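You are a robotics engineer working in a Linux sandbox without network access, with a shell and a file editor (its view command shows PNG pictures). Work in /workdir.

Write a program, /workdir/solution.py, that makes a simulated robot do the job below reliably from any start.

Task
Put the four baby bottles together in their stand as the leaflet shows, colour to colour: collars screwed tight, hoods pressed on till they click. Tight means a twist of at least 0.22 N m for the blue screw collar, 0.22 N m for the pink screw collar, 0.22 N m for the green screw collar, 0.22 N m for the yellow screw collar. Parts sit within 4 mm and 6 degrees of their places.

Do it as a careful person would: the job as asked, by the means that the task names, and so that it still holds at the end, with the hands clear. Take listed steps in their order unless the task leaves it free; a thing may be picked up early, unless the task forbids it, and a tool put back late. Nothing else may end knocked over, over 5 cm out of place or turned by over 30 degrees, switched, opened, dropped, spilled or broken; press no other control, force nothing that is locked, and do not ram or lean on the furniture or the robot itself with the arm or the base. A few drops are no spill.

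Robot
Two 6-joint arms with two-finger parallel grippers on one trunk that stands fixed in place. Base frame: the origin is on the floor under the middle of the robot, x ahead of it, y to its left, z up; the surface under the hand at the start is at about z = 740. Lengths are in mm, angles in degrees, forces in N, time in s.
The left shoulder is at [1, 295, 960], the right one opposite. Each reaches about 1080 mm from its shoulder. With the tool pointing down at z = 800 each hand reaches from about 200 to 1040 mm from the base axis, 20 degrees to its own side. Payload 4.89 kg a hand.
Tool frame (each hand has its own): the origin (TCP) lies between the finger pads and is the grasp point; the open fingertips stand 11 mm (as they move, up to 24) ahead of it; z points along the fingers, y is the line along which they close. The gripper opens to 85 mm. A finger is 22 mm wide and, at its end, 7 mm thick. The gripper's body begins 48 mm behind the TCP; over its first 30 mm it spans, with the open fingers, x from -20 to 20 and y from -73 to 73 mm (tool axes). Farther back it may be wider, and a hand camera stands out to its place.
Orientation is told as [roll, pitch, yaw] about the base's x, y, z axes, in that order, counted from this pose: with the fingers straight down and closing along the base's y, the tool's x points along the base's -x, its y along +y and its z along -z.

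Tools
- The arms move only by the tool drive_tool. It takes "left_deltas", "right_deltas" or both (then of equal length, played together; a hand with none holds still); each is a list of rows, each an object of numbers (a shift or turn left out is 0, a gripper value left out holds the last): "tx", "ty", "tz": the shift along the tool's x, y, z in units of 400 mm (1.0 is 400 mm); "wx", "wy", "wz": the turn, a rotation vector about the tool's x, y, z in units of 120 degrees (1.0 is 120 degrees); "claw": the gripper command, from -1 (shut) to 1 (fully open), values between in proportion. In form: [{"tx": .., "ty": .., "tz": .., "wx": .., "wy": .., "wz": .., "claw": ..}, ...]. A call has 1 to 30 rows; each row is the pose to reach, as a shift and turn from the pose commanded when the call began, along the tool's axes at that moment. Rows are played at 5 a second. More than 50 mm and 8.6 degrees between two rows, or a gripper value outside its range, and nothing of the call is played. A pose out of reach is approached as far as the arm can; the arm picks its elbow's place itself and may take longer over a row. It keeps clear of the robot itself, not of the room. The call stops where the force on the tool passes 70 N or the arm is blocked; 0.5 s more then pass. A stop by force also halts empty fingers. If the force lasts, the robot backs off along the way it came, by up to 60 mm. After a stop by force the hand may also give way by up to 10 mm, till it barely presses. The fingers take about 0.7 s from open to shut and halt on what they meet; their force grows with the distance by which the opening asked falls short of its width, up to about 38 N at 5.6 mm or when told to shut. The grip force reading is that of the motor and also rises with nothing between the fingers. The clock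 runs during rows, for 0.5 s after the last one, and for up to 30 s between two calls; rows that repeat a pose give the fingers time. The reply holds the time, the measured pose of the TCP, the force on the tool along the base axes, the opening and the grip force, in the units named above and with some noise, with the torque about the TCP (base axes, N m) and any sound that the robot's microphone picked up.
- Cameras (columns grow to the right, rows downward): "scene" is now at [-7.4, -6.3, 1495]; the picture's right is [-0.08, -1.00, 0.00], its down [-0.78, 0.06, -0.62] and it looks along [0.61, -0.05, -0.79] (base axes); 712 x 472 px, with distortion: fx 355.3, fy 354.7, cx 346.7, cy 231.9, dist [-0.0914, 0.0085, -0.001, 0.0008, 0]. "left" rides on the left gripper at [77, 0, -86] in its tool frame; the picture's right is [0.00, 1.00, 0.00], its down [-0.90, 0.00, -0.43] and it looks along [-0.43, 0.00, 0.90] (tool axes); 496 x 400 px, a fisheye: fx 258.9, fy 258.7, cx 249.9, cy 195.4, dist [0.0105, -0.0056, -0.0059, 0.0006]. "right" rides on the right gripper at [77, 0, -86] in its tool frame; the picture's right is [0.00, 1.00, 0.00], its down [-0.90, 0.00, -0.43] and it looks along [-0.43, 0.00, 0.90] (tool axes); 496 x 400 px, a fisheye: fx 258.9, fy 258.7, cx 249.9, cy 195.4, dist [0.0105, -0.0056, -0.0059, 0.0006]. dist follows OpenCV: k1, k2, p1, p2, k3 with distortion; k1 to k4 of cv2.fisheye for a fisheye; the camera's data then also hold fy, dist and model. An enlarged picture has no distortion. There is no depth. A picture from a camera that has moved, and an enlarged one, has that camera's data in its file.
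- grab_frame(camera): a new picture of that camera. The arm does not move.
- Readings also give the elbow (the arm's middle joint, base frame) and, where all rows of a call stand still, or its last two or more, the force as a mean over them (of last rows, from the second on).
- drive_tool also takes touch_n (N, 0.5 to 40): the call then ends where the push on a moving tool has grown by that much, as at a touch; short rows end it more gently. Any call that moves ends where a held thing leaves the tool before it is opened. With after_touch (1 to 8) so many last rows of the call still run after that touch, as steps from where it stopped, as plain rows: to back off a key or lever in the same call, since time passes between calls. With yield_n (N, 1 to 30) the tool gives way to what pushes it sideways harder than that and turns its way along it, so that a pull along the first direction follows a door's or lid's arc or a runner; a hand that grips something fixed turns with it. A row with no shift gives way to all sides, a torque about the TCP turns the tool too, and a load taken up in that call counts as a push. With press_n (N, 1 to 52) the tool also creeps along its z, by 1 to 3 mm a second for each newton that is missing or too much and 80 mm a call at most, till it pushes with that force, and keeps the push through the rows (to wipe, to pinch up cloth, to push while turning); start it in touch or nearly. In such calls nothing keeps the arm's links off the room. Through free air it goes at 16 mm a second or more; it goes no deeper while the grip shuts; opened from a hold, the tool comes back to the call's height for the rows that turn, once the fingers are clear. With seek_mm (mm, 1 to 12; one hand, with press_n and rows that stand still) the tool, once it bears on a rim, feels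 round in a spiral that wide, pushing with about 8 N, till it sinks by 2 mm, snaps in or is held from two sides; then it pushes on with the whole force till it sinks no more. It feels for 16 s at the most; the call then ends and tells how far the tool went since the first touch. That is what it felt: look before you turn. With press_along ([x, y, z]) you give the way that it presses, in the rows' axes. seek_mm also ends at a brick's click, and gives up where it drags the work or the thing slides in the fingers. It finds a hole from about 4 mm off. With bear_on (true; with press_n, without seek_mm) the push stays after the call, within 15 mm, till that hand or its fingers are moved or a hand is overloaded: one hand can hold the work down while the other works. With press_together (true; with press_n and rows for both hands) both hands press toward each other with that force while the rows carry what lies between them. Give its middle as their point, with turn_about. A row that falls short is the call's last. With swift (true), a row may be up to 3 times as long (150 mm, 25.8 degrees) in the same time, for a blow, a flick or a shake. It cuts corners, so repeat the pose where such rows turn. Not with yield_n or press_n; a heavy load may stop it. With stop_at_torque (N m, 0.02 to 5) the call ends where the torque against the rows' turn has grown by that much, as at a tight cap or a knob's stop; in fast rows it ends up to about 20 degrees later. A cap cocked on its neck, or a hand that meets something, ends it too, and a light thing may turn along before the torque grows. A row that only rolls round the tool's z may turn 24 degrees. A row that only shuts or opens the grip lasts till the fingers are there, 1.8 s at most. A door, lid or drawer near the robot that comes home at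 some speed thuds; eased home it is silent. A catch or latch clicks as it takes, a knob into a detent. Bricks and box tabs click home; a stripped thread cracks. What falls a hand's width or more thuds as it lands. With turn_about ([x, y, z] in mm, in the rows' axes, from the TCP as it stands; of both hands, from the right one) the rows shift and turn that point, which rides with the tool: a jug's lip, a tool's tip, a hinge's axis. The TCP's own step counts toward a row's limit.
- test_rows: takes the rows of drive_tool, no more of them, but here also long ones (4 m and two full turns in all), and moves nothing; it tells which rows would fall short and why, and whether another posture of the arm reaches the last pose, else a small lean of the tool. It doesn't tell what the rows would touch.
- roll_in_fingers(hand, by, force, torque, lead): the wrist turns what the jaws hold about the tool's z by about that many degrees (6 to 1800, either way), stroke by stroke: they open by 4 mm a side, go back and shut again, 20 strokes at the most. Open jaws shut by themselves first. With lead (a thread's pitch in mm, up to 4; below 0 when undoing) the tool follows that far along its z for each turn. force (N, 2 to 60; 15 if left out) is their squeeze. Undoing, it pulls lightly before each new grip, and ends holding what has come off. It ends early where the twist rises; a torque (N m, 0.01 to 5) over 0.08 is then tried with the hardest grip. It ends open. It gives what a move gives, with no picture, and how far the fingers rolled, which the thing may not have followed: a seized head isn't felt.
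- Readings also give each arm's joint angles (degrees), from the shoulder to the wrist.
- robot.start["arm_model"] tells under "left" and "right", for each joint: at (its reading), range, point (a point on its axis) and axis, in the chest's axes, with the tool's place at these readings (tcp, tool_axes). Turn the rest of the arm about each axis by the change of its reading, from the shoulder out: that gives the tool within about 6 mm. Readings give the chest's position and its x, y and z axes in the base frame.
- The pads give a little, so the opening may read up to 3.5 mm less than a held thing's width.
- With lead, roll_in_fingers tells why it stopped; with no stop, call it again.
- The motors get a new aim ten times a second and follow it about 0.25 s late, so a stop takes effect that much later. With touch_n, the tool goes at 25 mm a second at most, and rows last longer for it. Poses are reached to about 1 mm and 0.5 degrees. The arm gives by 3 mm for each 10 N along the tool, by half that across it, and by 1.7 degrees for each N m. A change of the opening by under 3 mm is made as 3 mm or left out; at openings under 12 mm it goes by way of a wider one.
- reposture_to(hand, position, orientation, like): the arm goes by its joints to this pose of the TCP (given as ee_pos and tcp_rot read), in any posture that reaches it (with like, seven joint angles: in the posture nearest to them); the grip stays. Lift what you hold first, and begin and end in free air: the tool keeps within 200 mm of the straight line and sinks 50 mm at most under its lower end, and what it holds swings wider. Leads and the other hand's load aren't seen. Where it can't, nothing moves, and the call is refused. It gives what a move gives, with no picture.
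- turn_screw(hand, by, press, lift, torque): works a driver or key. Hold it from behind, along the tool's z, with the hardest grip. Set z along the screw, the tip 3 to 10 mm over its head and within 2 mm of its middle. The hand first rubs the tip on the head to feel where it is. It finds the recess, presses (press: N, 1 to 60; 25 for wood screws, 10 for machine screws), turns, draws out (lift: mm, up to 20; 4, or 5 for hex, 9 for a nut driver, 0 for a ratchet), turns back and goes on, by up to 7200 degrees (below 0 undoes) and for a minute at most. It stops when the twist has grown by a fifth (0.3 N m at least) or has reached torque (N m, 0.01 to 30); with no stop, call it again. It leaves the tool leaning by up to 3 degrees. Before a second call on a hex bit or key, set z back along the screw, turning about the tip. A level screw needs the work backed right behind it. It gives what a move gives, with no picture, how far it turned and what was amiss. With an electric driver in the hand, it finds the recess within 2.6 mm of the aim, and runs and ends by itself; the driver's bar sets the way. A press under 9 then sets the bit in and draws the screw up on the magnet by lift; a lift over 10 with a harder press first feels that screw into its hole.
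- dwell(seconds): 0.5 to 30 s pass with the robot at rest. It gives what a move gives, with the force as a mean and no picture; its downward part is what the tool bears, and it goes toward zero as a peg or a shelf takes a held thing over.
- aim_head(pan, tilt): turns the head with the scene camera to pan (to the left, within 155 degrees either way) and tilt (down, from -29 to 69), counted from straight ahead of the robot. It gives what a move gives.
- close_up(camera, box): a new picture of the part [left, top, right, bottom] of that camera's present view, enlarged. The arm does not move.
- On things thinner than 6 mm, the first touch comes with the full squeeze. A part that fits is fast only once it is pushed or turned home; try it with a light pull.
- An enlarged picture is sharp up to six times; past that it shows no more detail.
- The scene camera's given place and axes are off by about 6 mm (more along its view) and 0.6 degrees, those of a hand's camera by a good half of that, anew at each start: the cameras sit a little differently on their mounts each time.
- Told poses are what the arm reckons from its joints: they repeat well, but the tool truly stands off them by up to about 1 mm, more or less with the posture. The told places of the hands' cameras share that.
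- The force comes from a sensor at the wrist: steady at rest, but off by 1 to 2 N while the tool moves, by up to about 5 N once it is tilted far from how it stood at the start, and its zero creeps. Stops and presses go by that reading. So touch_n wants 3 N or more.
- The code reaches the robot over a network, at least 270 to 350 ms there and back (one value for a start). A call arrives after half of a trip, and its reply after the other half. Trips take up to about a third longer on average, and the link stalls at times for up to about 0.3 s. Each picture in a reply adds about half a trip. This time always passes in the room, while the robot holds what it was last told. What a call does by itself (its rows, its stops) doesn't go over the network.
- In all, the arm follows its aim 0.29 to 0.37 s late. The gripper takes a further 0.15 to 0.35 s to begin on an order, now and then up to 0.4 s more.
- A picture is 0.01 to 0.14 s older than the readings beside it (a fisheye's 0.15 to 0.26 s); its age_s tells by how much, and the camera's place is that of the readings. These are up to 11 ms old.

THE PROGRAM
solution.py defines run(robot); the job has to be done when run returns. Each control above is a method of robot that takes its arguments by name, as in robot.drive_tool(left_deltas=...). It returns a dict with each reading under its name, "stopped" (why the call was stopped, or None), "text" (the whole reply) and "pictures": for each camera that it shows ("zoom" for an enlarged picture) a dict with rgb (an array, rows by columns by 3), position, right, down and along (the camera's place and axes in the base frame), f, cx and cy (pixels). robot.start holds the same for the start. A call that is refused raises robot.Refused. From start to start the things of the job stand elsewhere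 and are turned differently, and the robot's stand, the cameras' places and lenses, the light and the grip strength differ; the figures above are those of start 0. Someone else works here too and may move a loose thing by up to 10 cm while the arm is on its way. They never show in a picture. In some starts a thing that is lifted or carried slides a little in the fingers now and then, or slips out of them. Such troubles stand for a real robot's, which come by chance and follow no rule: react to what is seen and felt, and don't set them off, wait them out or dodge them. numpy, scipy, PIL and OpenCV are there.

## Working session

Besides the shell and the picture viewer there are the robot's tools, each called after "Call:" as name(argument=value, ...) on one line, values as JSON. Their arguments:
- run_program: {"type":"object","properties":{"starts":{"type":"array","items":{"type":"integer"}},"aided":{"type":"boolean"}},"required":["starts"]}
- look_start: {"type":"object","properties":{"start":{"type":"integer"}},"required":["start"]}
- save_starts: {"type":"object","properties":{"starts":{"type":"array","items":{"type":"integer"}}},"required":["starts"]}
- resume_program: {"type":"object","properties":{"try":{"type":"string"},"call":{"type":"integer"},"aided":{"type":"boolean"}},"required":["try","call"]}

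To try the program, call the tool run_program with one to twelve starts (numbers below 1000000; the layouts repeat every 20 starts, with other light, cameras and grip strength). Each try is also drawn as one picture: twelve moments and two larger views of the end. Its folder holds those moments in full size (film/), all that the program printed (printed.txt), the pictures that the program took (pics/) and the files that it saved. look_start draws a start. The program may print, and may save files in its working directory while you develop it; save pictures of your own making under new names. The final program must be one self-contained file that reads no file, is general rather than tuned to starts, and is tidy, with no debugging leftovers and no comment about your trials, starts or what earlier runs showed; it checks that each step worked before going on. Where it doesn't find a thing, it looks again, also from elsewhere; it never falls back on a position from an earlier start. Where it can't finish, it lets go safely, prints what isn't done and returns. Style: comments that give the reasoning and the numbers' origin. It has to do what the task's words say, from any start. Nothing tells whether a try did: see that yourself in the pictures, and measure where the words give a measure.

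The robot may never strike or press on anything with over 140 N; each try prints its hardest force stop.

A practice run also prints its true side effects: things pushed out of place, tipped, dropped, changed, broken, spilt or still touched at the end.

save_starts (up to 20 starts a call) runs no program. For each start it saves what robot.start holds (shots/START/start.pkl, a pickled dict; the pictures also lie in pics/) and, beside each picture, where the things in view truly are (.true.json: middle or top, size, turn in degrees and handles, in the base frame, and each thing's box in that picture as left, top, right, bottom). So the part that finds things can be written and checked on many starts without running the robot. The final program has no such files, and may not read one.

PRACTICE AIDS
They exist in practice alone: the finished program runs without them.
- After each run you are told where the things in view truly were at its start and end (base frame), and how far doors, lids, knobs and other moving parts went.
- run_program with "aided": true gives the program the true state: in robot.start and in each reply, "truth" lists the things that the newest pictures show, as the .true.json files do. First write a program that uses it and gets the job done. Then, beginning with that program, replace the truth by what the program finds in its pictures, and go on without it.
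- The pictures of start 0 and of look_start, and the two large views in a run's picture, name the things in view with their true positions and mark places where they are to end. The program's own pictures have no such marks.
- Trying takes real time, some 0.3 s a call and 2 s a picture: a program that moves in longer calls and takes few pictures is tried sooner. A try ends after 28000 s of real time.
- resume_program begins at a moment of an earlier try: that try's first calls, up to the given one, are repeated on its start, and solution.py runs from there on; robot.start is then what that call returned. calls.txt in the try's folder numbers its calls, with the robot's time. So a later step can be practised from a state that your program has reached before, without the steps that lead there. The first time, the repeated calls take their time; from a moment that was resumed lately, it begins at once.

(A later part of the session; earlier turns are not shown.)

```bash
cd /workdir; cat dev/src/a_base.py dev/src/d_bench.py
```

```text
"""Assemble four baby bottles in their stand: bottles, vents, teats, collars, hoods.

The head camera maps the table. Each hand's camera is calibrated on the stand and then
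measures every part before the grasp, in the fingers and on its seat. All parts are
round, so a pose is a point and an axis. Lengths are in mm, angles in degrees.
"""
import re
from collections import Counter
from dataclasses import dataclass, replace
from itertools import product

import cv2
import numpy as np
from scipy.optimize import least_squares
from scipy.spatial.distance import cdist
from scipy.spatial.transform import Rotation

UP = np.array([0.0, 0.0, 1.0])
AHEAD = np.array([1.0, 0.0, 0.0])
HANDS = ("left", "right")
COLOURS = ("blue", "pink", "green", "yellow")  # the rings' order along the stand (leaflet)
TABLE_Z = 740.0  # from the task; the stand's measured height corrects it
MAT = 7.0        # thickness of the mat
PLATE = 10.0     # thickness of the stand's plate, on which the bottles stand
PITCH = 78.0     # from ring to ring


def unit(v):
    return np.asarray(v, float) / (np.linalg.norm(v) + 1e-12)


def cross(a, b):
    return np.array([a[1] * b[2] - a[2] * b[1], a[2] * b[0] - a[0] * b[2], a[0] * b[1] - a[1] * b[0]])


def angle(a, b):
    return float(np.degrees(np.arccos(np.clip(unit(a) @ unit(b), -1, 1))))


def turn(vector):
    """Rotation matrix of a rotation vector given in degrees."""
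    return cv2.Rodrigues(np.radians(np.asarray(vector, float)))[0]


def turn_of(matrix):
    return np.degrees(Rotation.from_matrix(matrix).as_rotvec())


def swing(a, b):
    """The shortest rotation that takes direction a to direction b."""
    pivot = cross(a, b)
    return turn((unit(pivot) if np.linalg.norm(pivot) > 1e-9 else frame(a)[:, 0]) * angle(a, b))


def frame(z, x=None):
    """Axes (as columns) with the given z, and x as near to the given one as can be."""
    z = unit(z)
    if x is None:
        x = AHEAD if abs(z[0]) < 0.9 else UP
    x = unit(x - z * (x @ z))
    return np.column_stack([x, cross(z, x), z])


def leaning(tilt, heading):
    """The direction that leans from straight up by tilt, toward the compass heading."""
    t, h = np.radians([tilt, heading])
    return np.array([np.sin(t) * np.cos(h), np.sin(t) * np.sin(h), np.cos(t)])


SPOKES = np.array([unit(v) for v in product((-1, 0, 1), repeat=3) if any(v)])


def around(point, radius):
    """Points on a ball."""
    return point + radius * SPOKES


@dataclass
class Shape:
    """A turned part. Radii and heights were measured in enlarged side views of the parts."""
    pieces: list       # convex sections from the bottom up, each a list of (radius, height)
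    marks: tuple = ()  # circles that show as edges: (radius, height, slope of the surface there)
    hole: tuple = ()   # (radius seen from above, radius seen from below) of a through hole
    rests: tuple = ()  # tilts, other than upright, at which it can lie after a fall
    sunk: float = -1   # up to this height its edges do not show when it is in the stand
    plain: float = 1   # how well its edges show, against those of the other parts

    def __post_init__(self):
        self.outline = np.array([p for piece in self.pieces for p in piece], float)
        self.radius, self.height = self.outline.max(axis=0)
        # The cylinders (radius, from, to) that enclose the pieces.
        self.drums = np.array([(max(r for r, _ in piece), piece[0][1], piece[-1][1]) for piece in self.pieces])


SHAPES = {
    "ring": Shape([[(29, 0), (29, 22)]], marks=((29, 22, 0), (24.5, 19.3, 0)), hole=(25, 25), sunk=15),
    "bottle": Shape([[(20, 0), (24, 3.8), (24.2, 77.6), (20.8, 88)], [(17.2, 88.8), (17.4, 98.4), (16.9, 100)]],
                    marks=((14.1, 100, 0), (24.2, 71.3, 90), (24.1, 77.3, 85)), rests=(90,), sunk=30),
    "vent": Shape([[(12, 0), (13.4, 1.5), (13.4, 9)], [(16.9, 9), (16.9, 12.6)], [(9.4, 13), (9.2, 16), (7.7, 18)]],
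                  marks=((3.15, 18, 0),), rests=(65, 145, 180), sunk=8.9),
    "teat": Shape([[(16.8, 0), (16.9, 2), (16, 3)], [(13.3, 3), (12.2, 10.4), (11.1, 17.6), (4.3, 24)],
                   [(4.3, 24), (5.6, 30.4), (4.7, 34), (2.5, 36)]], marks=((11.1, 17.6, 60),), rests=(110,)),
    "collar": Shape([[(23.5, 0), (24.1, 0.8), (24.1, 11.5), (23.5, 12)], [(21, 12), (21, 19.5), (19.5, 21)]],
                    marks=((13.5, 21, 0),), hole=(13.5, 18), rests=(90, 110, 180)),
    "hood": Shape([[(24.15, 0), (24, 28.6), (15, 44.5), (12, 46)]], marks=((13.4, 45.5, 20),),
                  rests=(90, 120, 180), plain=0.8),
}
# Height of each part's bottom over the stand's plate when it is just set on its seat.
SEAT = {"bottle": 0.0, "vent": 91.0, "teat": 104.0, "collar": 95.5, "hood": 103.0}


@dataclass(eq=False)
class Part:
    kind: str
    colour: str       # its class in the pictures: one of COLOURS, "white" or "amber"
    pos: np.ndarray   # the middle of its bottom
    axis: np.ndarray  # from its bottom to its top

    @property
    def shape(self):
        return SHAPES[self.kind]

    @property
    def centre(self):
        return self.at(self.shape.height / 2)

    @property
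    def tilt(self):
        return angle(self.axis, UP)

    @property
    def lowest(self):
        radius, height = self.shape.outline.T
        return self.pos[2] + np.min(height * self.axis[2] - radius * np.hypot(*self.axis[:2]))

    def at(self, height):
        return self.pos + height * self.axis

    def is_near(self, other):
        """Whether both may be one thing: two things keep farther apart."""
        return np.linalg.norm(self.centre - other.centre) < 20 + 0.2 * max(self.shape.height, other.shape.height)

    def moved(self, shift, rotation=np.eye(3)):
        return replace(self, pos=shift + rotation @ self.pos, axis=rotation @ self.axis)

    def turned(self, rotation):
        """The same part turned about its centre."""
        return self.moved(self.centre - rotation @ self.centre, rotation)

    def resting(self, xy, floor, axis):
        """The same part with this axis, its centre over xy and its lowest point on floor."""
        part = replace(self, pos=np.zeros(3), axis=axis)
        return part.moved(np.r_[xy[:2] - part.centre[:2], floor - part.lowest])

    def circles(self, outline, count=64):
        """Points on the circles (radius, height) about its axis, one circle after the other."""
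        phase = np.linspace(0, 2 * np.pi, count, endpoint=False)
        spokes = np.column_stack([np.cos(phase), np.sin(phase)]) @ frame(self.axis)[:, :2].T
        return np.concatenate([self.at(height) + radius * spokes for radius, height in outline])

    def __str__(self):
        return f"{self.colour} {self.kind}" if self.colour in COLOURS else self.kind


def new_part(kind, colour, pos=(0, 0, 0), axis=UP):
    colour = {"vent": "white", "teat": "amber"}.get(kind, colour)
    return Part(kind, colour, np.array(pos, float), axis)




# ---------------------------------------------------------------------------- the table

CELL = 4.0  # of the maps seen from above
GRID = np.stack(np.meshgrid(np.arange(100, 1500, CELL), np.arange(-1100, 1100, CELL), indexing="ij"), axis=-1)
MAT_HALF, PLATE_HALF = (180.0, 410.0), (158.0, 44.0)
# The leaflet is an A3 board that leans back by 29 degrees, so its top is 144 behind its foot.
LEAFLET_WIDTH, LEAFLET_BACK, LEAFLET_HEIGHT = 420.0, 144.0, 260.0


class Mishap(Exception):
    """Something is not as expected; look afresh and try again."""


class NotDone(Exception):
    """The job cannot be finished."""


class Patch:
    """A rectangle on the level; heading is that of its first axis."""

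    def __init__(self, centre, heading, half):
        self.centre, self.heading, self.half = np.array(centre[:2], float), heading, np.array(half, float)
        self.axes = turn(heading * UP)[:2, :2]

    def local(self, points):
        return (points[..., :2] - self.centre) @ self.axes

    def place(self, along, across, z):
        return np.r_[self.centre + self.axes @ [along, across], z]

    def beyond(self, points):
        """How far the points lie outside; negative inside."""
        return (np.abs(self.local(points)) - self.half).max(axis=-1)

    def corners(self, z, grow=0.0):
        return np.array([self.place(*((self.half + grow) * sign), z) for sign in product((-1, 1), repeat=2)])


def from_above(view, mask, z):
    """Map of a mask, for things at the level z."""
    pixels = view.pixel(np.dstack([GRID, np.full(GRID.shape[:2], z)]))
    return view.sample(np.float32(mask) * (view.hidden == 0), pixels)


def largest(mask, gaps, thin):
    """The largest region of a map, with gaps closed and thin parts cut off (sizes in mm)."""
    mask = np.uint8(mask)
    for operation, size in ((cv2.MORPH_CLOSE, gaps), (cv2.MORPH_OPEN, thin)):
        mask = cv2.morphologyEx(mask, operation, np.ones((2 * round(size / CELL / 2) + 1,) * 2))
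    count, regions, boxes, _ = cv2.connectedComponentsWithStats(mask)
    if count < 2:
        raise Mishap("the table or the leaflet is not in view")
    return regions == 1 + np.argmax(boxes[1:, 4])


def guess_cast(view):
    """The colour cast that puts most pixels on mat, wood and white at once."""
    chroma = view.chroma[(view.value > 50) & (view.hidden == 0)] + view.camera.cast
    counts = np.histogram2d(*chroma.T, bins=200, range=[[-1, 1], [-1, 1]])[0]
    counts = cv2.GaussianBlur(counts, (0, 0), 3)
    anchors = [np.round(np.mean(PALETTE[name], axis=0) * 100).astype(int) + 70 for name in ("mat", "wood", "white")]
    score = np.prod([counts[a:a + 61, b:b + 61] for a, b in anchors], axis=0)
    return (np.array(np.unravel_index(score.argmax(), score.shape)) - 30) / 100


class Bench:
    """All that is known of the table and the things on it."""

    def __init__(self):
        self.table = self.mat = self.leaflet = self.plate = None
        self.loose = []
        self.stacks = {}  # for each colour its ring and the parts that sit in it so far

    def map_table(self, view):
        """Find the mat, the table and the leaflet in a picture of the whole table."""
        # Things on the mat may cut its picture to pieces, so it is first sought as a whole.
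        mat = cv2.morphologyEx(from_above(view, view.has("mat"), TABLE_Z + MAT).round(), cv2.MORPH_OPEN, np.ones((7, 7)))
        cover = cv2.blur(mat, tuple(int(2 * half / CELL) for half in MAT_HALF[::-1]), borderType=cv2.BORDER_CONSTANT)
        if cover.max() < 0.4:
            raise Mishap("the mat is not in view")
        rough = Patch(GRID[cover > 0.98 * cover.max()].mean(axis=0), 0, MAT_HALF)
        centre, size, heading = cv2.minAreaRect(np.float32(GRID[(mat > 0) & (rough.beyond(GRID) < 25)]))
        heading = (heading + 45) % 90 - 45
        self.mat = Patch(centre, heading, (min(size) / 2 + CELL / 2, max(size) / 2 + CELL / 2))
        local = self.mat.local(GRID)
        wood = from_above(view, view.has("wood"), TABLE_Z) > 0.5
        top = largest((wood | (self.mat.beyond(GRID) < 0)) & (local[..., 0] > -self.mat.half[0] - 60), 12, 30)
        # Things hide bits of the table's edges, so each is taken where most rows end. The
        # mat lies in the middle of its width, and the right edge is the clear one.
        ahead, across = (np.ma.array(local[..., axis], mask=~top) for axis in (0, 1))
        near = np.percentile(ahead.min(axis=0).compressed(), 25)
        far = np.percentile(ahead.max(axis=0).compressed(), 75)
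        right = np.percentile(across.min(axis=1).compressed(), 25)
        self.table = Patch(self.mat.place((near + far) / 2, 0, 0), heading, ((far - near) / 2, -right))
        self.find_leaflet(view)

    def find_leaflet(self, view):
        """Fit the board's foot and lower sides to the big white patch behind the mat."""
        white = from_above(view, view.has("white"), TABLE_Z) > 0.5
        board = largest(white & (self.table.beyond(GRID) < -20) & (self.mat.beyond(GRID) > -10), 28, 80)
        # Things in front of it notch its foot, so the foot is no farther than its nearest bits.
        foot = np.array([np.percentile(GRID[board][:, 0], 2), GRID[board][:, 1].mean()])
        shifts = np.array(list(product(np.arange(-45, 46, 3), np.arange(-60, 61, 3), [0])))[:, None]
        slope = unit([LEAFLET_BACK, 0, LEAFLET_HEIGHT])

        def border(inset):
            half = LEAFLET_WIDTH / 2 - inset
            return np.array([inset * slope + [0, y, 0] for y in np.linspace(-200, 200, 40)]
                            + [up * slope + [0, y, 0] for y in (-half, half) for up in range(10, 130, 8)])

        best = -2.0, None
        for heading in range(-15, 16):
            rotation = turn(heading * UP)
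            inside, outside = (view.sample(view.has("white"), view.pixel(
                np.r_[foot, TABLE_Z] + shifts + border(inset) @ rotation.T)).mean(axis=1) for inset in (4, -4))
            score = inside - outside
            if score.max() > best[0]:
                centre = foot + (shifts[score.argmax(), 0] + rotation[:, 0] * LEAFLET_BACK / 2)[:2]
                best = score.max(), Patch(centre, heading, (LEAFLET_BACK / 2, LEAFLET_WIDTH / 2))
        self.leaflet = best[1]

    def balance(self, view):
        """Take the camera's colour cast from the mat."""
        on_mat = GRID[self.mat.beyond(GRID) < -15]
        pixels = view.pixel(np.column_stack([on_mat, np.full(len(on_mat), TABLE_Z + MAT)]))
        pixels = pixels[~view.is_hidden(pixels) & (view.sample(view.value, pixels) > 35)]
        if len(pixels) > 200:
            view.camera.cast += np.median(view.sample(view.chroma, pixels), axis=0) - MAT_CHROMA
            view.classify()

    def find_stand(self, view):
        """Find the white plate with its four rings, empty or full."""
        floor = TABLE_Z + MAT + PLATE
        plain = from_above(view, view.has("white") - view.has("mat") - view.has("wood"), floor - 3)
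        offsets = CELL * np.moveaxis(np.mgrid[-45:46, -45:46], 0, -1)
        spoke = np.linalg.norm(offsets, axis=-1)

        def contrast(image, inner, outer):
            return cv2.filter2D(image, -1, np.float32(inner / inner.sum() - outer / outer.sum()))

        rings = [contrast(from_above(view, view.has(colour), floor + 20), abs(spoke - 26) < 4, abs(spoke - 39) < 4)
                 for colour in COLOURS]
        best, on_table = (0.0, None), self.table.beyond(GRID) < 0
        for heading in range(0, 180, 2):
            # The plate's border tells where it is, the rings' colours which way round.
            beyond = Patch((0, 0), heading, PLATE_HALF).beyond(offsets)
            border = contrast(plain, abs(beyond + 5) < 5, abs(beyond - 5) < 5)
            for way in (heading, heading + 180):
                step = leaning(90, way)[:2] * PITCH / CELL
                score = on_table * (border + 0.2 * sum(
                    np.roll(ring, np.round((1.5 - k) * step).astype(int), (0, 1)) for k, ring in enumerate(rings)))
                if score.max() > best[0]:
                    best = score.max(), Patch(GRID.reshape(-1, 2)[score.argmax()], way, PLATE_HALF)
        if best[0] < 0.8:  # of 2.8
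            raise Mishap("the stand is not in view")
        self.set_stand(best[1])
        return best[0]

    def set_stand(self, plate):
        """Put the stand there, with all that sits in it."""
        self.plate = plate
        for index, colour in enumerate(COLOURS):
            ring = new_part("ring", colour, plate.place((index - 1.5) * PITCH, 0, TABLE_Z + MAT + PLATE))
            stack = self.stacks.get(colour, [ring])
            self.stacks[colour] = [part.moved(ring.pos - stack[0].pos) for part in stack]

    def floor(self, point):
        """The height on which a thing at this place rests."""
        if self.plate.beyond(point) < 0:
            return TABLE_Z + MAT + PLATE
        return TABLE_Z + (MAT if self.mat.beyond(point) < 0 else 0)

    @property
    def seated(self):
        return [part for stack in self.stacks.values() for part in stack]

    def wanted(self, colour):
        """The kinds of the parts in this colour class that are not in the stand yet."""
        kinds = {"white": ["vent"] * 4, "amber": ["teat"] * 4}.get(colour, ["bottle", "collar", "hood"])
        return list((Counter(kinds) - Counter(part.kind for part in self.seated if part.colour == colour)).elements())

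    def fixtures(self, view, colour):
        """Where the picture shows things, other than loose parts, that may have this colour."""
        mask = np.ones_like(view.hidden)
        view.paint(mask, self.table.corners(TABLE_Z, -4), value=0)
        board = self.leaflet.corners(TABLE_Z, 5)
        board[2:, 2] += LEAFLET_HEIGHT + 10
        view.paint(mask, board)
        if colour == "white":
            view.paint(mask, np.vstack([self.plate.corners(TABLE_Z + MAT + k * PLATE, 4) for k in (0, 1)]))
        for part in self.seated:
            view.paint_part(mask, part, grow=3)
        return mask

    def update(self, view):
        """Bring the list of loose parts into line with this picture."""
        covered = np.zeros_like(view.hidden)  # by the parts found so far
        plain = view.has("mat") + view.has("wood") + view.has("white") > 0
        # The rims of clear parts look white or amber, so those classes come last.
        for colour in (*COLOURS, "amber", "white"):
            ignore = self.fixtures(view, colour) | (0 if colour in COLOURS else covered)
            blind = view.hidden | ignore | ~(plain | (view.has(colour) > 0))
            known = [part for part in self.loose if part.colour == colour]
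            in_sight = [part for part in known if view.sample(
                blind, view.pixel(part.circles(part.shape.outline, 12)), 1, cv2.INTER_NEAREST).mean() < 0.25]
            wanted, found = self.wanted(colour), []

            def merit(option):
                """A large part explains more; one that is known to lie elsewhere is unlikely."""
                quality, part = option
                if any(old.kind == part.kind and old.is_near(part) for old in known):
                    quality += 0.15
                elif sum(old.kind == part.kind and old not in in_sight for old in known) >= wanted.count(part.kind):
                    quality -= 0.2
                return (quality - 0.38) * (part.shape.height + 40)

            while options := candidates(view, colour, set(wanted), self.floor, ignore):
                best = max(options, key=merit)
                if merit(best) < 0:
                    break
                found.append(best[1])
                wanted.remove(best[1].kind)
                for mask in (ignore, covered):
                    view.paint_part(mask, best[1], grow=2)
            gone = in_sight + [old for old in known if any(old.is_near(new) for new in found)]
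            self.loose = [part for part in self.loose if part not in gone] + found

    def hide_blockers(self, view, part):
        """Mark in the view the other things that stand between the camera and the part."""
        rays = np.linspace(view.eye, part.circles(part.shape.outline, 8), 40)
        for other in self.loose + self.seated:
            if np.linalg.norm((other.centre - part.centre)[:2]) > 25 and distance_to(other, rays, 0).min() < 1:
                view.paint_part(view.hidden, other, grow=1.5)

    def clearance(self, centres, radii, skip=()):
        """For each pose, how far its balls stay from (the floor, all else)."""
        z = centres[..., 2]
        # The mat's edge is known to a few mm only, and a guarded move can feel it.
        floor = TABLE_Z + MAT * (self.mat.beyond(centres) < -8)
        beside = np.maximum(self.table.beyond(centres) - 40, 0)
        # Walls rise at the table's far and right edges. The beam that carries the arms
        # reaches to x = 135 and z = 810; the head's mast stands on it.
        walls = np.min(self.table.half - self.table.local(centres) * [1, -1], axis=-1)
        trunk = np.minimum(np.maximum(centres[..., 0] - 135, z - 810), np.linalg.norm(centres[..., :2], axis=-1) - 35)
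        back, side = np.moveaxis(self.leaflet.local(centres), -1, 0)
        face = (z - TABLE_Z) * LEAFLET_BACK - (back + LEAFLET_BACK / 2) * LEAFLET_HEIGHT
        leaflet = np.max([face / np.hypot(LEAFLET_BACK, LEAFLET_HEIGHT), np.abs(side) - self.leaflet.half[1],
                          z - TABLE_Z - LEAFLET_HEIGHT, back - LEAFLET_BACK], axis=0) - 5
        plate = np.maximum(self.plate.beyond(centres), z - TABLE_Z - MAT - PLATE)
        ground = np.minimum(np.maximum(z - floor, beside), plate) - radii
        room = (np.min([walls, trunk, leaflet], axis=0) - radii).min(axis=1)
        for part in self.loose + self.seated:
            if part not in skip:
                room = np.minimum(room, distance_to(part, centres, radii))
        return ground.min(axis=1), room


def distance_to(part, centres, radii):
    """For each pose, how far its balls stay from the part; at most 60 is told."""
    out = centres - part.pos
    height = out @ part.axis
    square = np.einsum("ijk,ijk->ij", out, out)
    near = square < (part.shape.height + part.shape.radius + 60 + radii) ** 2
    height, spoke = height[near], np.sqrt(np.maximum(square[near] - height[near] ** 2, 0))
    gaps = np.full(near.shape, np.inf)
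    for radius, low, high in part.shape.drums:
        side, end = spoke - radius, np.maximum(low - height, height - high)
        gap = np.hypot(np.maximum(side, 0), np.maximum(end, 0)) + np.minimum(np.maximum(side, end), 0)
        gaps[near] = np.minimum(gaps[near], gap)
    return np.minimum((gaps - radii).min(axis=1), 60)


def hide_balls(view, centres, radii):
    """Mark where these balls of the robot cover the picture."""
    for centre, radius in zip(centres, radii):
        if (centre - view.eye) @ view.axes[:, 2] > radius + 5:
            view.paint(view.hidden, around(centre, 1.06 * radius))
```

```bash
cd /workdir; cat dev/src/e_rig.py dev/src/f_plan.py
```

```text
# ---------------------------------------------------------------------------- moving and looking

# High and wide, where the hands hide nothing of the table from the head.
PARK = {"left": Pose(np.array([320.0, 430.0, 1150.0]), DOWN), "right": Pose(np.array([320.0, -400.0, 1150.0]), DOWN)}
CLUTTER = TABLE_Z + MAT + 125  # no loose part reaches this height, wherever it may have been put
SHUT, WIDE = 0.0, 85.0


def other_hand(hand):
    return HANDS[1 - HANDS.index(hand)]


class Rig:
    """The robot: its readings, its moves clear of the bench, and its pictures."""

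    def __init__(self, robot, bench):
        self.robot, self.bench, self.reading = robot, bench, robot.start
        self.lenses = dict(robot.start["pictures"])
        self.cameras = {name: Camera() for name in ("scene", *HANDS)}
        self.held = dict.fromkeys(HANDS)  # each hand's part, in its tool's frame
        self.asked = dict.fromkeys(HANDS, WIDE)  # the gap that each hand was last told
        self.snaps = 0  # heard so far

    def call(self, control, **arguments):
        self.reading = getattr(self.robot, control)(**arguments)
        self.snaps += bool(re.search("heard:.*(snap|click)", self.reading["text"]))
        return self.reading

    def pose(self, hand):
        spin = Rotation.from_euler("xyz", self.reading[f"{hand}_tcp_rot"], degrees=True).as_matrix()
        return Pose(np.array(self.reading[f"{hand}_ee_pos"], float), spin @ DOWN)

    def gap(self, hand):
        return self.reading[f"{hand}_finger_gap"]

    def force(self, hand):
        return np.array(self.reading[f"{hand}_contact_force"], float)

    def is_holding(self, hand):
        """Whether something keeps the fingers apart; empty, they come within 0.4 mm of what is asked."""
        return self.gap(hand) > self.asked[hand] + (0.8 if self.asked[hand] else 3)

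    def body(self, hand):
        centres, radii = body_balls(Posture(hand, stacked([self.pose(hand)])), self.gap(hand), self.held[hand])
        return centres[0], radii

    def grip(self, hand, gap):
        """Open or shut the fingers, and wait till they are there or have stopped."""
        opening, self.asked[hand] = gap > self.gap(hand), gap
        self.call("drive_tool", **{f"{hand}_deltas": [{"claw": gap / 42.5 - 1}] * 2})
        for _ in range(4):
            before = self.gap(hand)
            if (opening and before > gap - 1) or abs(self.call("dwell", seconds=0.5)[f"{hand}_finger_gap"] - before) < 0.6:
                break

    def drive(self, hand, poses, gap=None, **options):
        """Play these poses as rows. Returns why it stopped early, or None."""
        # 20 rows of 8 degrees keep each call's turn under half a revolution.
        for first in range(0, len(poses.pos), 20):
            start, some = self.pose(hand), poses[first:first + 20]
            steps = np.hstack([(some.pos - start.pos) @ start.rot / 400, turn_of(start.rot.T @ some.rot) / 120])
            rows = [dict(zip(("tx", "ty", "tz", "wx", "wy", "wz"), step.tolist())) for step in steps]
            if gap is not None:
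                rows[0]["claw"], self.asked[hand] = gap / 42.5 - 1, gap
            if stopped := self.call("drive_tool", **{f"{hand}_deltas": rows}, **options)["stopped"]:
                return stopped
        return None

    def follow(self, hand, path, gap=None):
        """Go along a finely spaced path in rows of 44 mm and 7.5 degrees at most."""
        path = stacked([self.pose(hand), path])
        rows = [0]
        for index in range(2, len(path.pos)):
            last = path[rows[-1]]
            if (np.linalg.norm(path.pos[index] - last.pos) > 44
                    or np.linalg.norm(turn_of(last.rot.T @ path.rot[index])) > 7.5):
                rows.append(index - 1)
        # The last pose comes twice, so that the arm is at rest for a picture.
        if stopped := self.drive(hand, path[rows[1:] + [-1, -1]], gap):
            raise Mishap(f"the {hand} arm stopped: {stopped}")

    def slide(self, hand, goal, gap=None):
        self.follow(hand, line(self.pose(hand), goal, 10), gap)

    def feel(self, hand, goal, force):
        """Go straight to goal, gently at the end. Returns by how far a touch left it short."""
        start = self.pose(hand)
        way = goal.pos - start.pos
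        # The first row takes out what the last move left over, square to the way.
        along = min((goal.rot[:, 2], -UP), key=lambda direction: angle(direction, way))
        start = goal.shifted(-along * (way @ along))
        slow = goal.shifted(-along * min(way @ along, 8))
        # A stop lags by 0.3 s, so the last 8 mm go at 8 mm a second.
        self.drive(hand, stacked([start, line(start, slow, 12), line(slow, goal, 1.7)]), touch_n=force)
        return (goal.pos - self.pose(hand).pos) @ along

    def room(self, hand, poses, gap, held=None, skip=(), partner=None):
        """For each pose: (joints' spare, distance to the floor, distance to all else).

        The other arm counts where it stands, or as `partner` (centres, radii) has it.
        """
        posture = Posture(hand, poses)
        centres, radii = body_balls(posture, gap, held)
        ground, room = self.bench.clearance(centres, radii, skip)
        others, sizes = self.body(other_hand(hand)) if partner is None else partner
        others, sizes, big = others[sizes > 8], sizes[sizes > 8], radii > 8
        apart = cdist(centres[:, big].reshape(-1, 3), others).reshape(len(room), -1, len(sizes))
        return posture.spare, ground, np.minimum(room, (apart - sizes - radii[big, None]).min(axis=(1, 2)))

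    def travel(self, hand, goal, gap=None):
        """Go to goal by the shortest of the ways up, across and down that keeps clear."""
        start, held = self.pose(hand), self.held[hand]
        if np.linalg.norm(goal.pos - start.pos) < 12 and np.linalg.norm(turn_of(start.rot.T @ goal.rot)) < 6:
            return self.slide(hand, goal, gap)
        width = self.gap(hand) if gap is None else max(gap, self.gap(hand))

        def waypoints(end):
            centres, radii = body_balls(Posture(hand, stacked([end])), width, held)
            home = unit((BASE[hand] - end.pos) * [1, 1, 0])
            rise = max(CLUTTER - np.min(centres[0, :, 2] - radii), 0)
            return [(end.shifted(up * UP + back * home), 3 * max(rise - up, 0))
                    for up in {0, rise, rise + 50, rise + 110, rise + 190} for back in (0, 70, 180)]

        def length(option):
            (out, low_out), (into, low_in) = option
            legs = np.linalg.norm(np.diff([start.pos, out.pos, into.pos, goal.pos], axis=0), axis=1)
            # Only a short hop may stay among the things on the table.
            return legs.sum() + 0.2 * (legs[0] + legs[2]) + (low_out + low_in) * (legs[1] > 45)

        best = -np.inf, None
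        for (out, _), (into, _) in sorted(product(waypoints(start), waypoints(goal)), key=length):
            path = stacked([start, line(start, out, 15), sweep(hand, out, into), line(into, goal, 15)])
            spare = Posture(hand, path).spare
            if spare.min() < min(0, spare[0] - 0.5):
                continue
            _, ground, room = self.room(hand, path, width, held)
            # Wanted are 22 mm, since the arm cuts corners; near its ends a way can't have them.
            free = np.minimum(ground, room)
            wanted = np.min([free[end] - 2 + 0.2 * np.linalg.norm(path.pos - path.pos[end], axis=1)
                             for end in (0, -1)], axis=0).clip(max=22)
            score = np.min(free - wanted) - 100 * (free.min() < min(free[0], free[-1], 6) - 2)
            if score > best[0] + 2:
                best = score, path
            if score >= 0:
                break
        if best[0] < -50:
            raise Mishap(f"the {hand} arm has no clear way to {goal.pos.round()}")
        return self.follow(hand, best[1], gap)

    def park(self, *hands):
        for hand in hands:
            if np.linalg.norm(self.pose(hand).pos - PARK[hand].pos) > 10:
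                self.travel(hand, PARK[hand])

    @staticmethod
    def parked(hand):
        centres, radii = body_balls(Posture(hand, stacked([PARK[hand]])), WIDE)
        return centres[0], radii

    def aim_head(self, pan, tilt):
        self.call("aim_head", pan=pan, tilt=tilt)
        self.lenses["scene"] = self.robot.grab_frame(camera="scene")["pictures"]["scene"]

    def picture(self, name, points=None):
        """An enlarged view of these points, or of all, with the robot's own parts marked as hidden."""
        lens = self.lenses[name]
        size = np.array(lens["rgb"].shape[1::-1])
        if points is None:
            mount, aspect, flat = np.eye(3), 1.5, np.array([[-2, -2], [2, 2]])
        elif name == "scene":
            mount, aspect = np.eye(3), 1.5
            local = (points - lens["position"]) @ np.column_stack([lens[k] for k in ("right", "down", "along")])
            flat = local[:, :2] / local[:, 2:]
            flat *= 1 + lens["dist"][0] * np.sum(flat ** 2, axis=1, keepdims=True).clip(max=2)
        else:
            pose = self.pose(name)
            mount, aspect = pose.rot, 1.0
            local = ((points - pose.pos) @ pose.rot - EYE) @ frame(GAZE, np.array([0.0, 1.0, 0.0]))
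            off = np.linalg.norm(local[:, :2], axis=1, keepdims=True) + 1e-9
            flat = local[:, :2] / off * np.arctan2(off, local[:, 2:])  # a fisheye maps angles evenly
        pixels = (flat * lens["f"] + [lens["cx"], lens["cy"]]).clip(0, size)
        # Past six times, enlarging shows no more.
        half = np.array([aspect, 1]) * np.max([*np.ptp(pixels, axis=0) / [2 * aspect, 2], size[1] / 10])
        half = np.minimum(half, size / 2 if name == "scene" else 185)
        middle = np.clip((pixels.min(axis=0) + pixels.max(axis=0)) / 2, half, size - half)
        box = [int(v) for v in np.r_[middle - half, middle + half].round()]
        view = View(self.robot.close_up(camera=name, box=box)["pictures"]["zoom"], self.cameras[name], mount)
        for hand in HANDS:
            if hand != name:
                centres, radii = self.body(hand)
                hide_balls(view, centres, radii + 14)
        if name != "scene":
            hide_fingers(view, pose, self.gap(name))
        return view

    def viewpoint(self, hand, point, distance, like=None, skip=()):
        """A pose, turned about as `like`, from which this hand's camera sees the point."""
        # 17 degrees off the tool's axis, a thing shows well above the fingertips.
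        ray = np.array([-np.sin(np.radians(17)), 0, np.cos(np.radians(17))])
        leans = [UP] + [leaning(tilt, heading) for tilt in (20, 40) for heading in range(0, 360, 45)]
        rots = np.array([swing(UP, lean) @ turn(yaw * UP) @ DOWN for lean in leans for yaw in range(0, 360, 30)])
        poses = Pose(point - rots @ (EYE + distance * ray), rots)
        spare, ground, room = self.room(hand, poses, WIDE, partner=self.parked(other_hand(hand)))
        sight = poses.pos[:, None] + (EYE + np.arange(30, distance - 40, 15)[:, None] * ray) @ rots.transpose(0, 2, 1)
        clear = self.bench.clearance(sight, np.zeros(sight.shape[1]), skip)[1]
        like = self.pose(hand).rot if like is None else like
        cost = (np.linalg.norm(turn_of(like.T @ rots), axis=1) + 4 * np.maximum(25 - clear, 0)
                + 5 * np.maximum(30 - room, 0) + 5 * np.maximum(8 - spare, 0))
        cost[(spare < 0) | (room < 12) | (ground < CLUTTER - TABLE_Z - 20)] = np.inf
        return poses[cost.argmin()] if np.isfinite(cost.min()) else None

    def look(self, hand, point, distance, radius, like=None, skip=()):
        """Bring this hand's camera to see the point and `radius` mm around it."""
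        pose = self.viewpoint(hand, point, distance, like, skip)
        if pose is None:
            raise Mishap(f"the {hand} hand cannot look at {point.round()}")
        self.park(other_hand(hand))
        self.travel(hand, pose, WIDE)
        return self.picture(hand, around(point, radius))


def hide_fingers(view, pose, gap):
    inner, tip = gap / 2, fingertip(gap)
    for side in (-1, 1):
        pad = np.array(list(product((-12, 12), (side * (inner - 0.8), side * (inner + 8)), (tip - 40, tip + 1))))
        view.paint(view.hidden, pose.pos + pad @ pose.rot.T)
    balls = hand_balls(gap)
    balls = balls[(balls[:, 0] < 40) & (balls[:, 3] > 4)]
    hide_balls(view, pose.pos + balls[:, :3] @ pose.rot.T, balls[:, 3])


# ---------------------------------------------------------------------------- choosing grasps

@dataclass
class Grasp:
    """How a kind of part is taken. Slant is the angle between the fingers and its axis."""
    height: float   # on the part, of the pads' contact
    beyond: float   # how far the fingertips reach past the contact
    width: float    # the gap that is read when it is held
    opening: float  # 5.5 mm to spare on each side
    squeeze: float  # the gap that is asked for
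    drop: float     # how far over its seat it is let go
    slants: tuple   # with which it can be set on its seat


GRASPS = {
    "bottle": Grasp(60, 10, 47.7, 59, SHUT, 0.7, (0, 20, 35, 45, 55, 62)),
    "vent": Grasp(11, 4.5, 33.3, 45, SHUT, 3.0, (0,)),  # the fingertips reach 2.5 under its flange
    "teat": Grasp(8, 3, 24, 39, 21.5, 0.5, (0,)),  # a hard grip squashes it oval, and it no longer fits
    "collar": Grasp(7.5, 3.5, 47.4, 59, SHUT, 0.5, (0, 15)),
    "hood": Grasp(21, 7, 44.5, 59, 41, 0.5, (0, 15, 25, 35)),  # thin-walled: about 15 N is plenty
}
LEANING_SLANTS = (12, 25, 35)                 # for parts that are first set down somewhere better
FALLEN_SLANTS = (45, 65, 90, 115, 135, 155, 180)  # and that have to be turned on the way
STEEPEST = 63.0  # a tool tilted farther from straight down brings the wrist onto the table
HOP_COST = 120.0
# The least room around a grasp. The model of the hand errs on the large side by some mm,
# and the last stretch is felt, so less is tried where there is no other way.
MARGINS = (2.5, -1.5, -5.0)


def in_hand(part, slant):
    """The part in the tool's frame, as it is meant to be held."""
    grasp = GRASPS[part.kind]
    axis = np.array([np.sin(np.radians(slant)), 0, -np.cos(np.radians(slant))])
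    contact = (fingertip(grasp.width) - grasp.beyond) * UP
    return replace(part, pos=contact - grasp.height * axis, axis=axis)


def pose_for(held, goal, like):
    """The tool's pose, turned as little as can be from `like`, that brings held to goal."""
    rot = swing(like @ held.axis, goal.axis) @ like
    return Pose(goal.pos - rot @ held.pos, rot)


def stand_off(part):
    """How far back along the tool the fingertips are 20 mm clear of the part."""
    grasp = GRASPS[part.kind]
    return max(part.shape.height - grasp.height + grasp.beyond + 20, 50)


def aside(pose, point):
    """The shift, away from the camera, that keeps a held part from hiding the point under it."""
    return 28 * unit((point - pose.pos - pose.rot @ EYE) * [1, 1, 0])


@dataclass
class Hop:
    """One carry of a part by one hand."""
    cost: float
    part: Part
    goal: Part
    hand: str
    slant: float
    pick: np.ndarray   # the tool's axes at the grasp
    place: np.ndarray  # and at the release
    colour: str        # of the ring that the part is meant for
    final: bool        # goal is the seat, not a resting place on the way


class Planner:
    def __init__(self, rig):
        self.rig, self.bench = rig, rig.bench
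        self.margin = MARGINS[0]
        self.trying, self.failed = None, []  # grasps, each as (hand, the part's place and the tool's axes)

    def avoid_last(self):
        self.failed += [self.trying] if self.trying else []
        self.trying = None

    def penalty(self, hand, place, rots):
        """What has gone wrong at a place is next tried there from another side, or with the other hand."""
        return sum((15 + 60 * (np.linalg.norm(turn_of(pose.rot.T @ rots), axis=1) < 25) for failing, pose in self.failed
                    if failing == hand and np.linalg.norm(pose.pos - place) < 30), np.zeros(len(rots)))

    def seat(self, part, colour):
        """Where the part rests when it is set on this colour's stack."""
        ring, top = self.bench.stacks[colour][0], self.bench.stacks[colour][-1]
        return replace(part, pos=np.r_[top.at(0.7 * top.shape.height)[:2], ring.pos[2] + SEAT[part.kind]], axis=UP)

    def lift(self, goal):
        """How high over its goal a part is held for the last look."""
        tops = [part.at(part.shape.height)[2] for part in self.bench.seated
                if np.linalg.norm((part.pos - goal.pos)[:2]) < 100]
        return max(max(tops, default=0) + 14 - goal.lowest, 40)

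    def holds(self, part, slants, skip=(), placing=False):
        """The best way to hold the part here, for each (hand, slant): (cost, tool's axes)."""
        grasp, found = GRASPS[part.kind], {}
        below = [other for other in self.bench.seated
                 if other.kind != "ring" and np.linalg.norm((other.pos - part.pos)[:2]) < 20]
        spins = Rotation.from_rotvec(np.radians(np.arange(0, 360, 15))[:, None] * part.axis).as_matrix()
        level = frame(part.axis, UP if 2 < part.tilt < 178 else AHEAD)  # its y is level
        for hand, slant in product(HANDS, {sign * s for s in slants for sign in (1, -1)} - {-180}):
            held = in_hand(part, slant)
            rots = spins @ level @ frame(held.axis, cross([0, 1, 0], held.axis)).T
            tilt = np.degrees(np.arccos(np.clip(-rots[:, 2, 2], -1, 1)))
            askew = np.degrees(np.arcsin(np.abs(rots[:, 2, 1])))
            poses = Pose(part.pos - rots @ held.pos, rots)
            posture = Posture(hand, poses)
            cost = 0.3 * tilt + 0.3 * abs(slant) + 1.5 * askew + 0.04 * np.abs(posture.roll)
            cost += 0.03 * np.linalg.norm(part.pos - BASE[hand]) + self.penalty(hand, part.centre, rots)
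            usable = (tilt <= STEEPEST) & (askew < 25) & (posture.spare > 0)
            if not usable.any():
                continue
            poses, cost = poses[usable], cost[usable]
            stations = [poses, poses.backed(25), poses.backed(stand_off(part)), poses.shifted(25 * UP),
                        poses.shifted(self.lift(part) * UP)]
            if placing:
                stations.append(stations[-1].shifted([aside(poses[k], part.pos) for k in range(len(cost))]))
            spare, ground, room = (values.reshape(len(stations), -1).min(axis=0) for values in self.rig.room(
                hand, stacked(stations), grasp.opening, skip=[*skip, *below], partner=Rig.parked(other_hand(hand))))
            cost += 0.4 * np.maximum(16 - room, 0) ** 2 + np.maximum(10 - spare, 0)
            cost[(spare < 0) | (ground < min(self.margin / 2, 0)) | (room < self.margin)] = np.inf
            if np.isfinite(cost.min()):
                found[hand, slant] = cost.min(), poses.rot[cost.argmin()]
        return found

    def resting_places(self, part, count=7):
        """Free places on the mat, spread over it, the roomiest first."""
        mat = self.bench.mat
        spots = np.array([mat.place(a, b, TABLE_Z + MAT + 12) for a in np.arange(55 - mat.half[0], mat.half[0] - 54, 30)
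                          for b in np.arange(55 - mat.half[1], mat.half[1] - 54, 30)])
        others = [other.centre[:2] for other in self.bench.loose if other is not part] + [(0, 0)]
        free = np.min([cdist(spots[:, :2], others).min(axis=1) - 30, self.bench.plate.beyond(spots),
                       self.bench.leaflet.beyond(spots)], axis=0)
        # Near the middle both hands reach.
        merit = np.minimum(free, 100) - 0.05 * np.abs(spots[:, 1]) - 1000 * (free < 32)
        places = []
        while len(places) < count and merit.max() > -500:
            places.append(spots[merit.argmax()])
            merit[np.linalg.norm(spots - places[-1], axis=1) < 100] = -1000
        return places

    def route(self, parts, colours):
        """The first hop of the cheapest way for one of these parts to one of these stacks."""
        pairs = [(part, colour) for part in parts for colour in colours if part.colour in (colour, "white", "amber")]
        for self.margin in MARGINS:
            hops = list(filter(None, (self.direct(part, colour) for part, colour in pairs)))
            if min((hop.cost for hop in hops), default=np.inf) > 2 * HOP_COST:
                hops += filter(None, (self.detour(part, colour) for part, colour in dict(pairs).items()))
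            if hops:
                return min(hops, key=lambda hop: hop.cost)
        return None

    def direct(self, part, colour):
        goal, slants = self.seat(part, colour), GRASPS[part.kind].slants
        ends = [(goal, self.holds(goal, slants, [part], placing=True), 0.0)]
        return cheapest(part, self.holds(part, slants, [part]), ends, colour, True)

    def detour(self, part, colour):
        """The first hop of a way that sets the part down on the mat, up to three times."""
        goal, seating = self.seat(part, colour), GRASPS[part.kind].slants
        slants = {*seating, *LEANING_SLANTS, *(FALLEN_SLANTS if part.tilt > 45 else ())}
        start = self.holds(part, slants, [part])
        if not start:
            return None
        reached = [(goal, self.holds(goal, seating, [part], placing=True), 0.0)]
        places, stops, best = self.resting_places(part), [], None
        lying = [leaning(part.shape.rests[0], heading) for heading in range(0, 360, 60)]
        for axes in ([UP], lying if part.tilt > 45 else [], []):
            for place, axis in product(places, axes):
                # It is let go 2 mm over the mat, so that no error in height presses it down.
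                stop = part.resting(place, TABLE_Z + MAT + 2, axis)
                stops.append((stop, self.holds(stop, slants, [part], placing=True)))
            hops = [(stop, ways, cheapest(stop, ways, reached, colour, False)) for stop, ways in stops]
            onward = [(stop, ways, hop.cost + HOP_COST) for stop, ways, hop in hops if hop]
            best = cheapest(part, start, onward, colour, False)
            if best and best.cost < 3.5 * HOP_COST:
                break
            reached = reached[:1] + onward
        return best

    def to_mat(self, part, start):
        """A hop from one of these holds to a free place on the mat, upright if it can be."""
        slants, places = {abs(slant) for _, slant in start}, self.resting_places(part)
        lying = [leaning(part.shape.rests[0], heading) for heading in range(0, 360, 60)]
        for axes in ([UP], lying, [-UP]):
            stops = [part.resting(place, TABLE_Z + MAT + 2, axis) for place, axis in product(places, axes)]
            ends = [(stop, self.holds(stop, slants, [part], placing=True), 0.0) for stop in stops]
            if hop := cheapest(part, start, ends, part.colour, False):
                return hop
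        return None

    def move_away(self, part):
        """A hop that only gets this part out of another's way."""
        self.margin = MARGINS[0]
        return self.to_mat(part, self.holds(part, {0, *LEANING_SLANTS, *(FALLEN_SLANTS if part.tilt > 45 else ())}, [part]))

    def set_down(self, hand):
        """A hop that puts down what this hand holds."""
        held = self.rig.held[hand]
        slant = round(np.degrees(np.arctan2(held.axis[0], -held.axis[2])))
        for self.margin in MARGINS:
            if hop := self.to_mat(held, {(hand, slant if slant > -180 else 180): (0.0, DOWN)}):
                return hop
        raise NotDone(f"there is no place to put the {held} down")

    def clamp(self, colour, likely):
        """(turning hand, its axes, the other hand's pose at the bottle) for screwing a collar on."""
        _, bottle, *_, collar = self.bench.stacks[colour]
        # The holder comes in low from the front with its camera underneath, where it is
        # out of the way of the turning hand, and grips between the ring and the shoulder.
        options = list(product(range(-40, 41, 10), (32, 28, 38), (43, 52)))
        rots = np.array([frame(-leaning(90 - dip, heading + 180), -UP) for heading, dip, _ in options])
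        poses = Pose(np.array([bottle.at(height) for *_, height in options]), rots).backed(12)
        effort = np.array([abs(heading) / 4 + abs(dip - 32) + (height - 43) / 3 for heading, dip, height in options])
        best = np.inf, None
        for (hand, _), (cost, rot) in self.holds(collar, (0,)).items():
            turning = pose_for(in_hand(collar, 0), collar, rot)
            spun = Pose(np.tile(turning.pos, (8, 1)), np.array([turn(45 * k * UP) @ rot for k in range(8)]))
            centres, radii = body_balls(Posture(hand, spun), GRASPS["collar"].opening)
            spare, ground, room = (values.reshape(4, -1).min(axis=0) for values in self.rig.room(
                other_hand(hand), stacked([poses.backed(back) for back in (0, 30, 60, 90)]), GRASPS["bottle"].opening,
                skip=[bottle], partner=(centres.reshape(-1, 3), np.tile(radii, 8))))
            costs = effort + cost + 30 * (hand != likely) + np.maximum(10 - np.minimum(room, spare), 0) ** 2
            costs += self.penalty(other_hand(hand), bottle.centre, rots)
            costs[(spare < 0) | (ground < 4) | (room < -3)] = np.inf
            if costs.min() < best[0]:
                best = costs.min(), (hand, rot, poses[costs.argmin()])
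        return best[1]


def cheapest(part, start, ends, colour, final):
    """The best hop to one of ends, each (goal, holds there, cost from there on)."""
    hops = [Hop(start[way][0] + ways[way][0] + rest, part, goal, *way, start[way][1], ways[way][1], colour, final)
            for goal, ways, rest in ends if goal is not part for way in start.keys() & ways.keys()]
    return min(hops, key=lambda hop: hop.cost, default=None)
```

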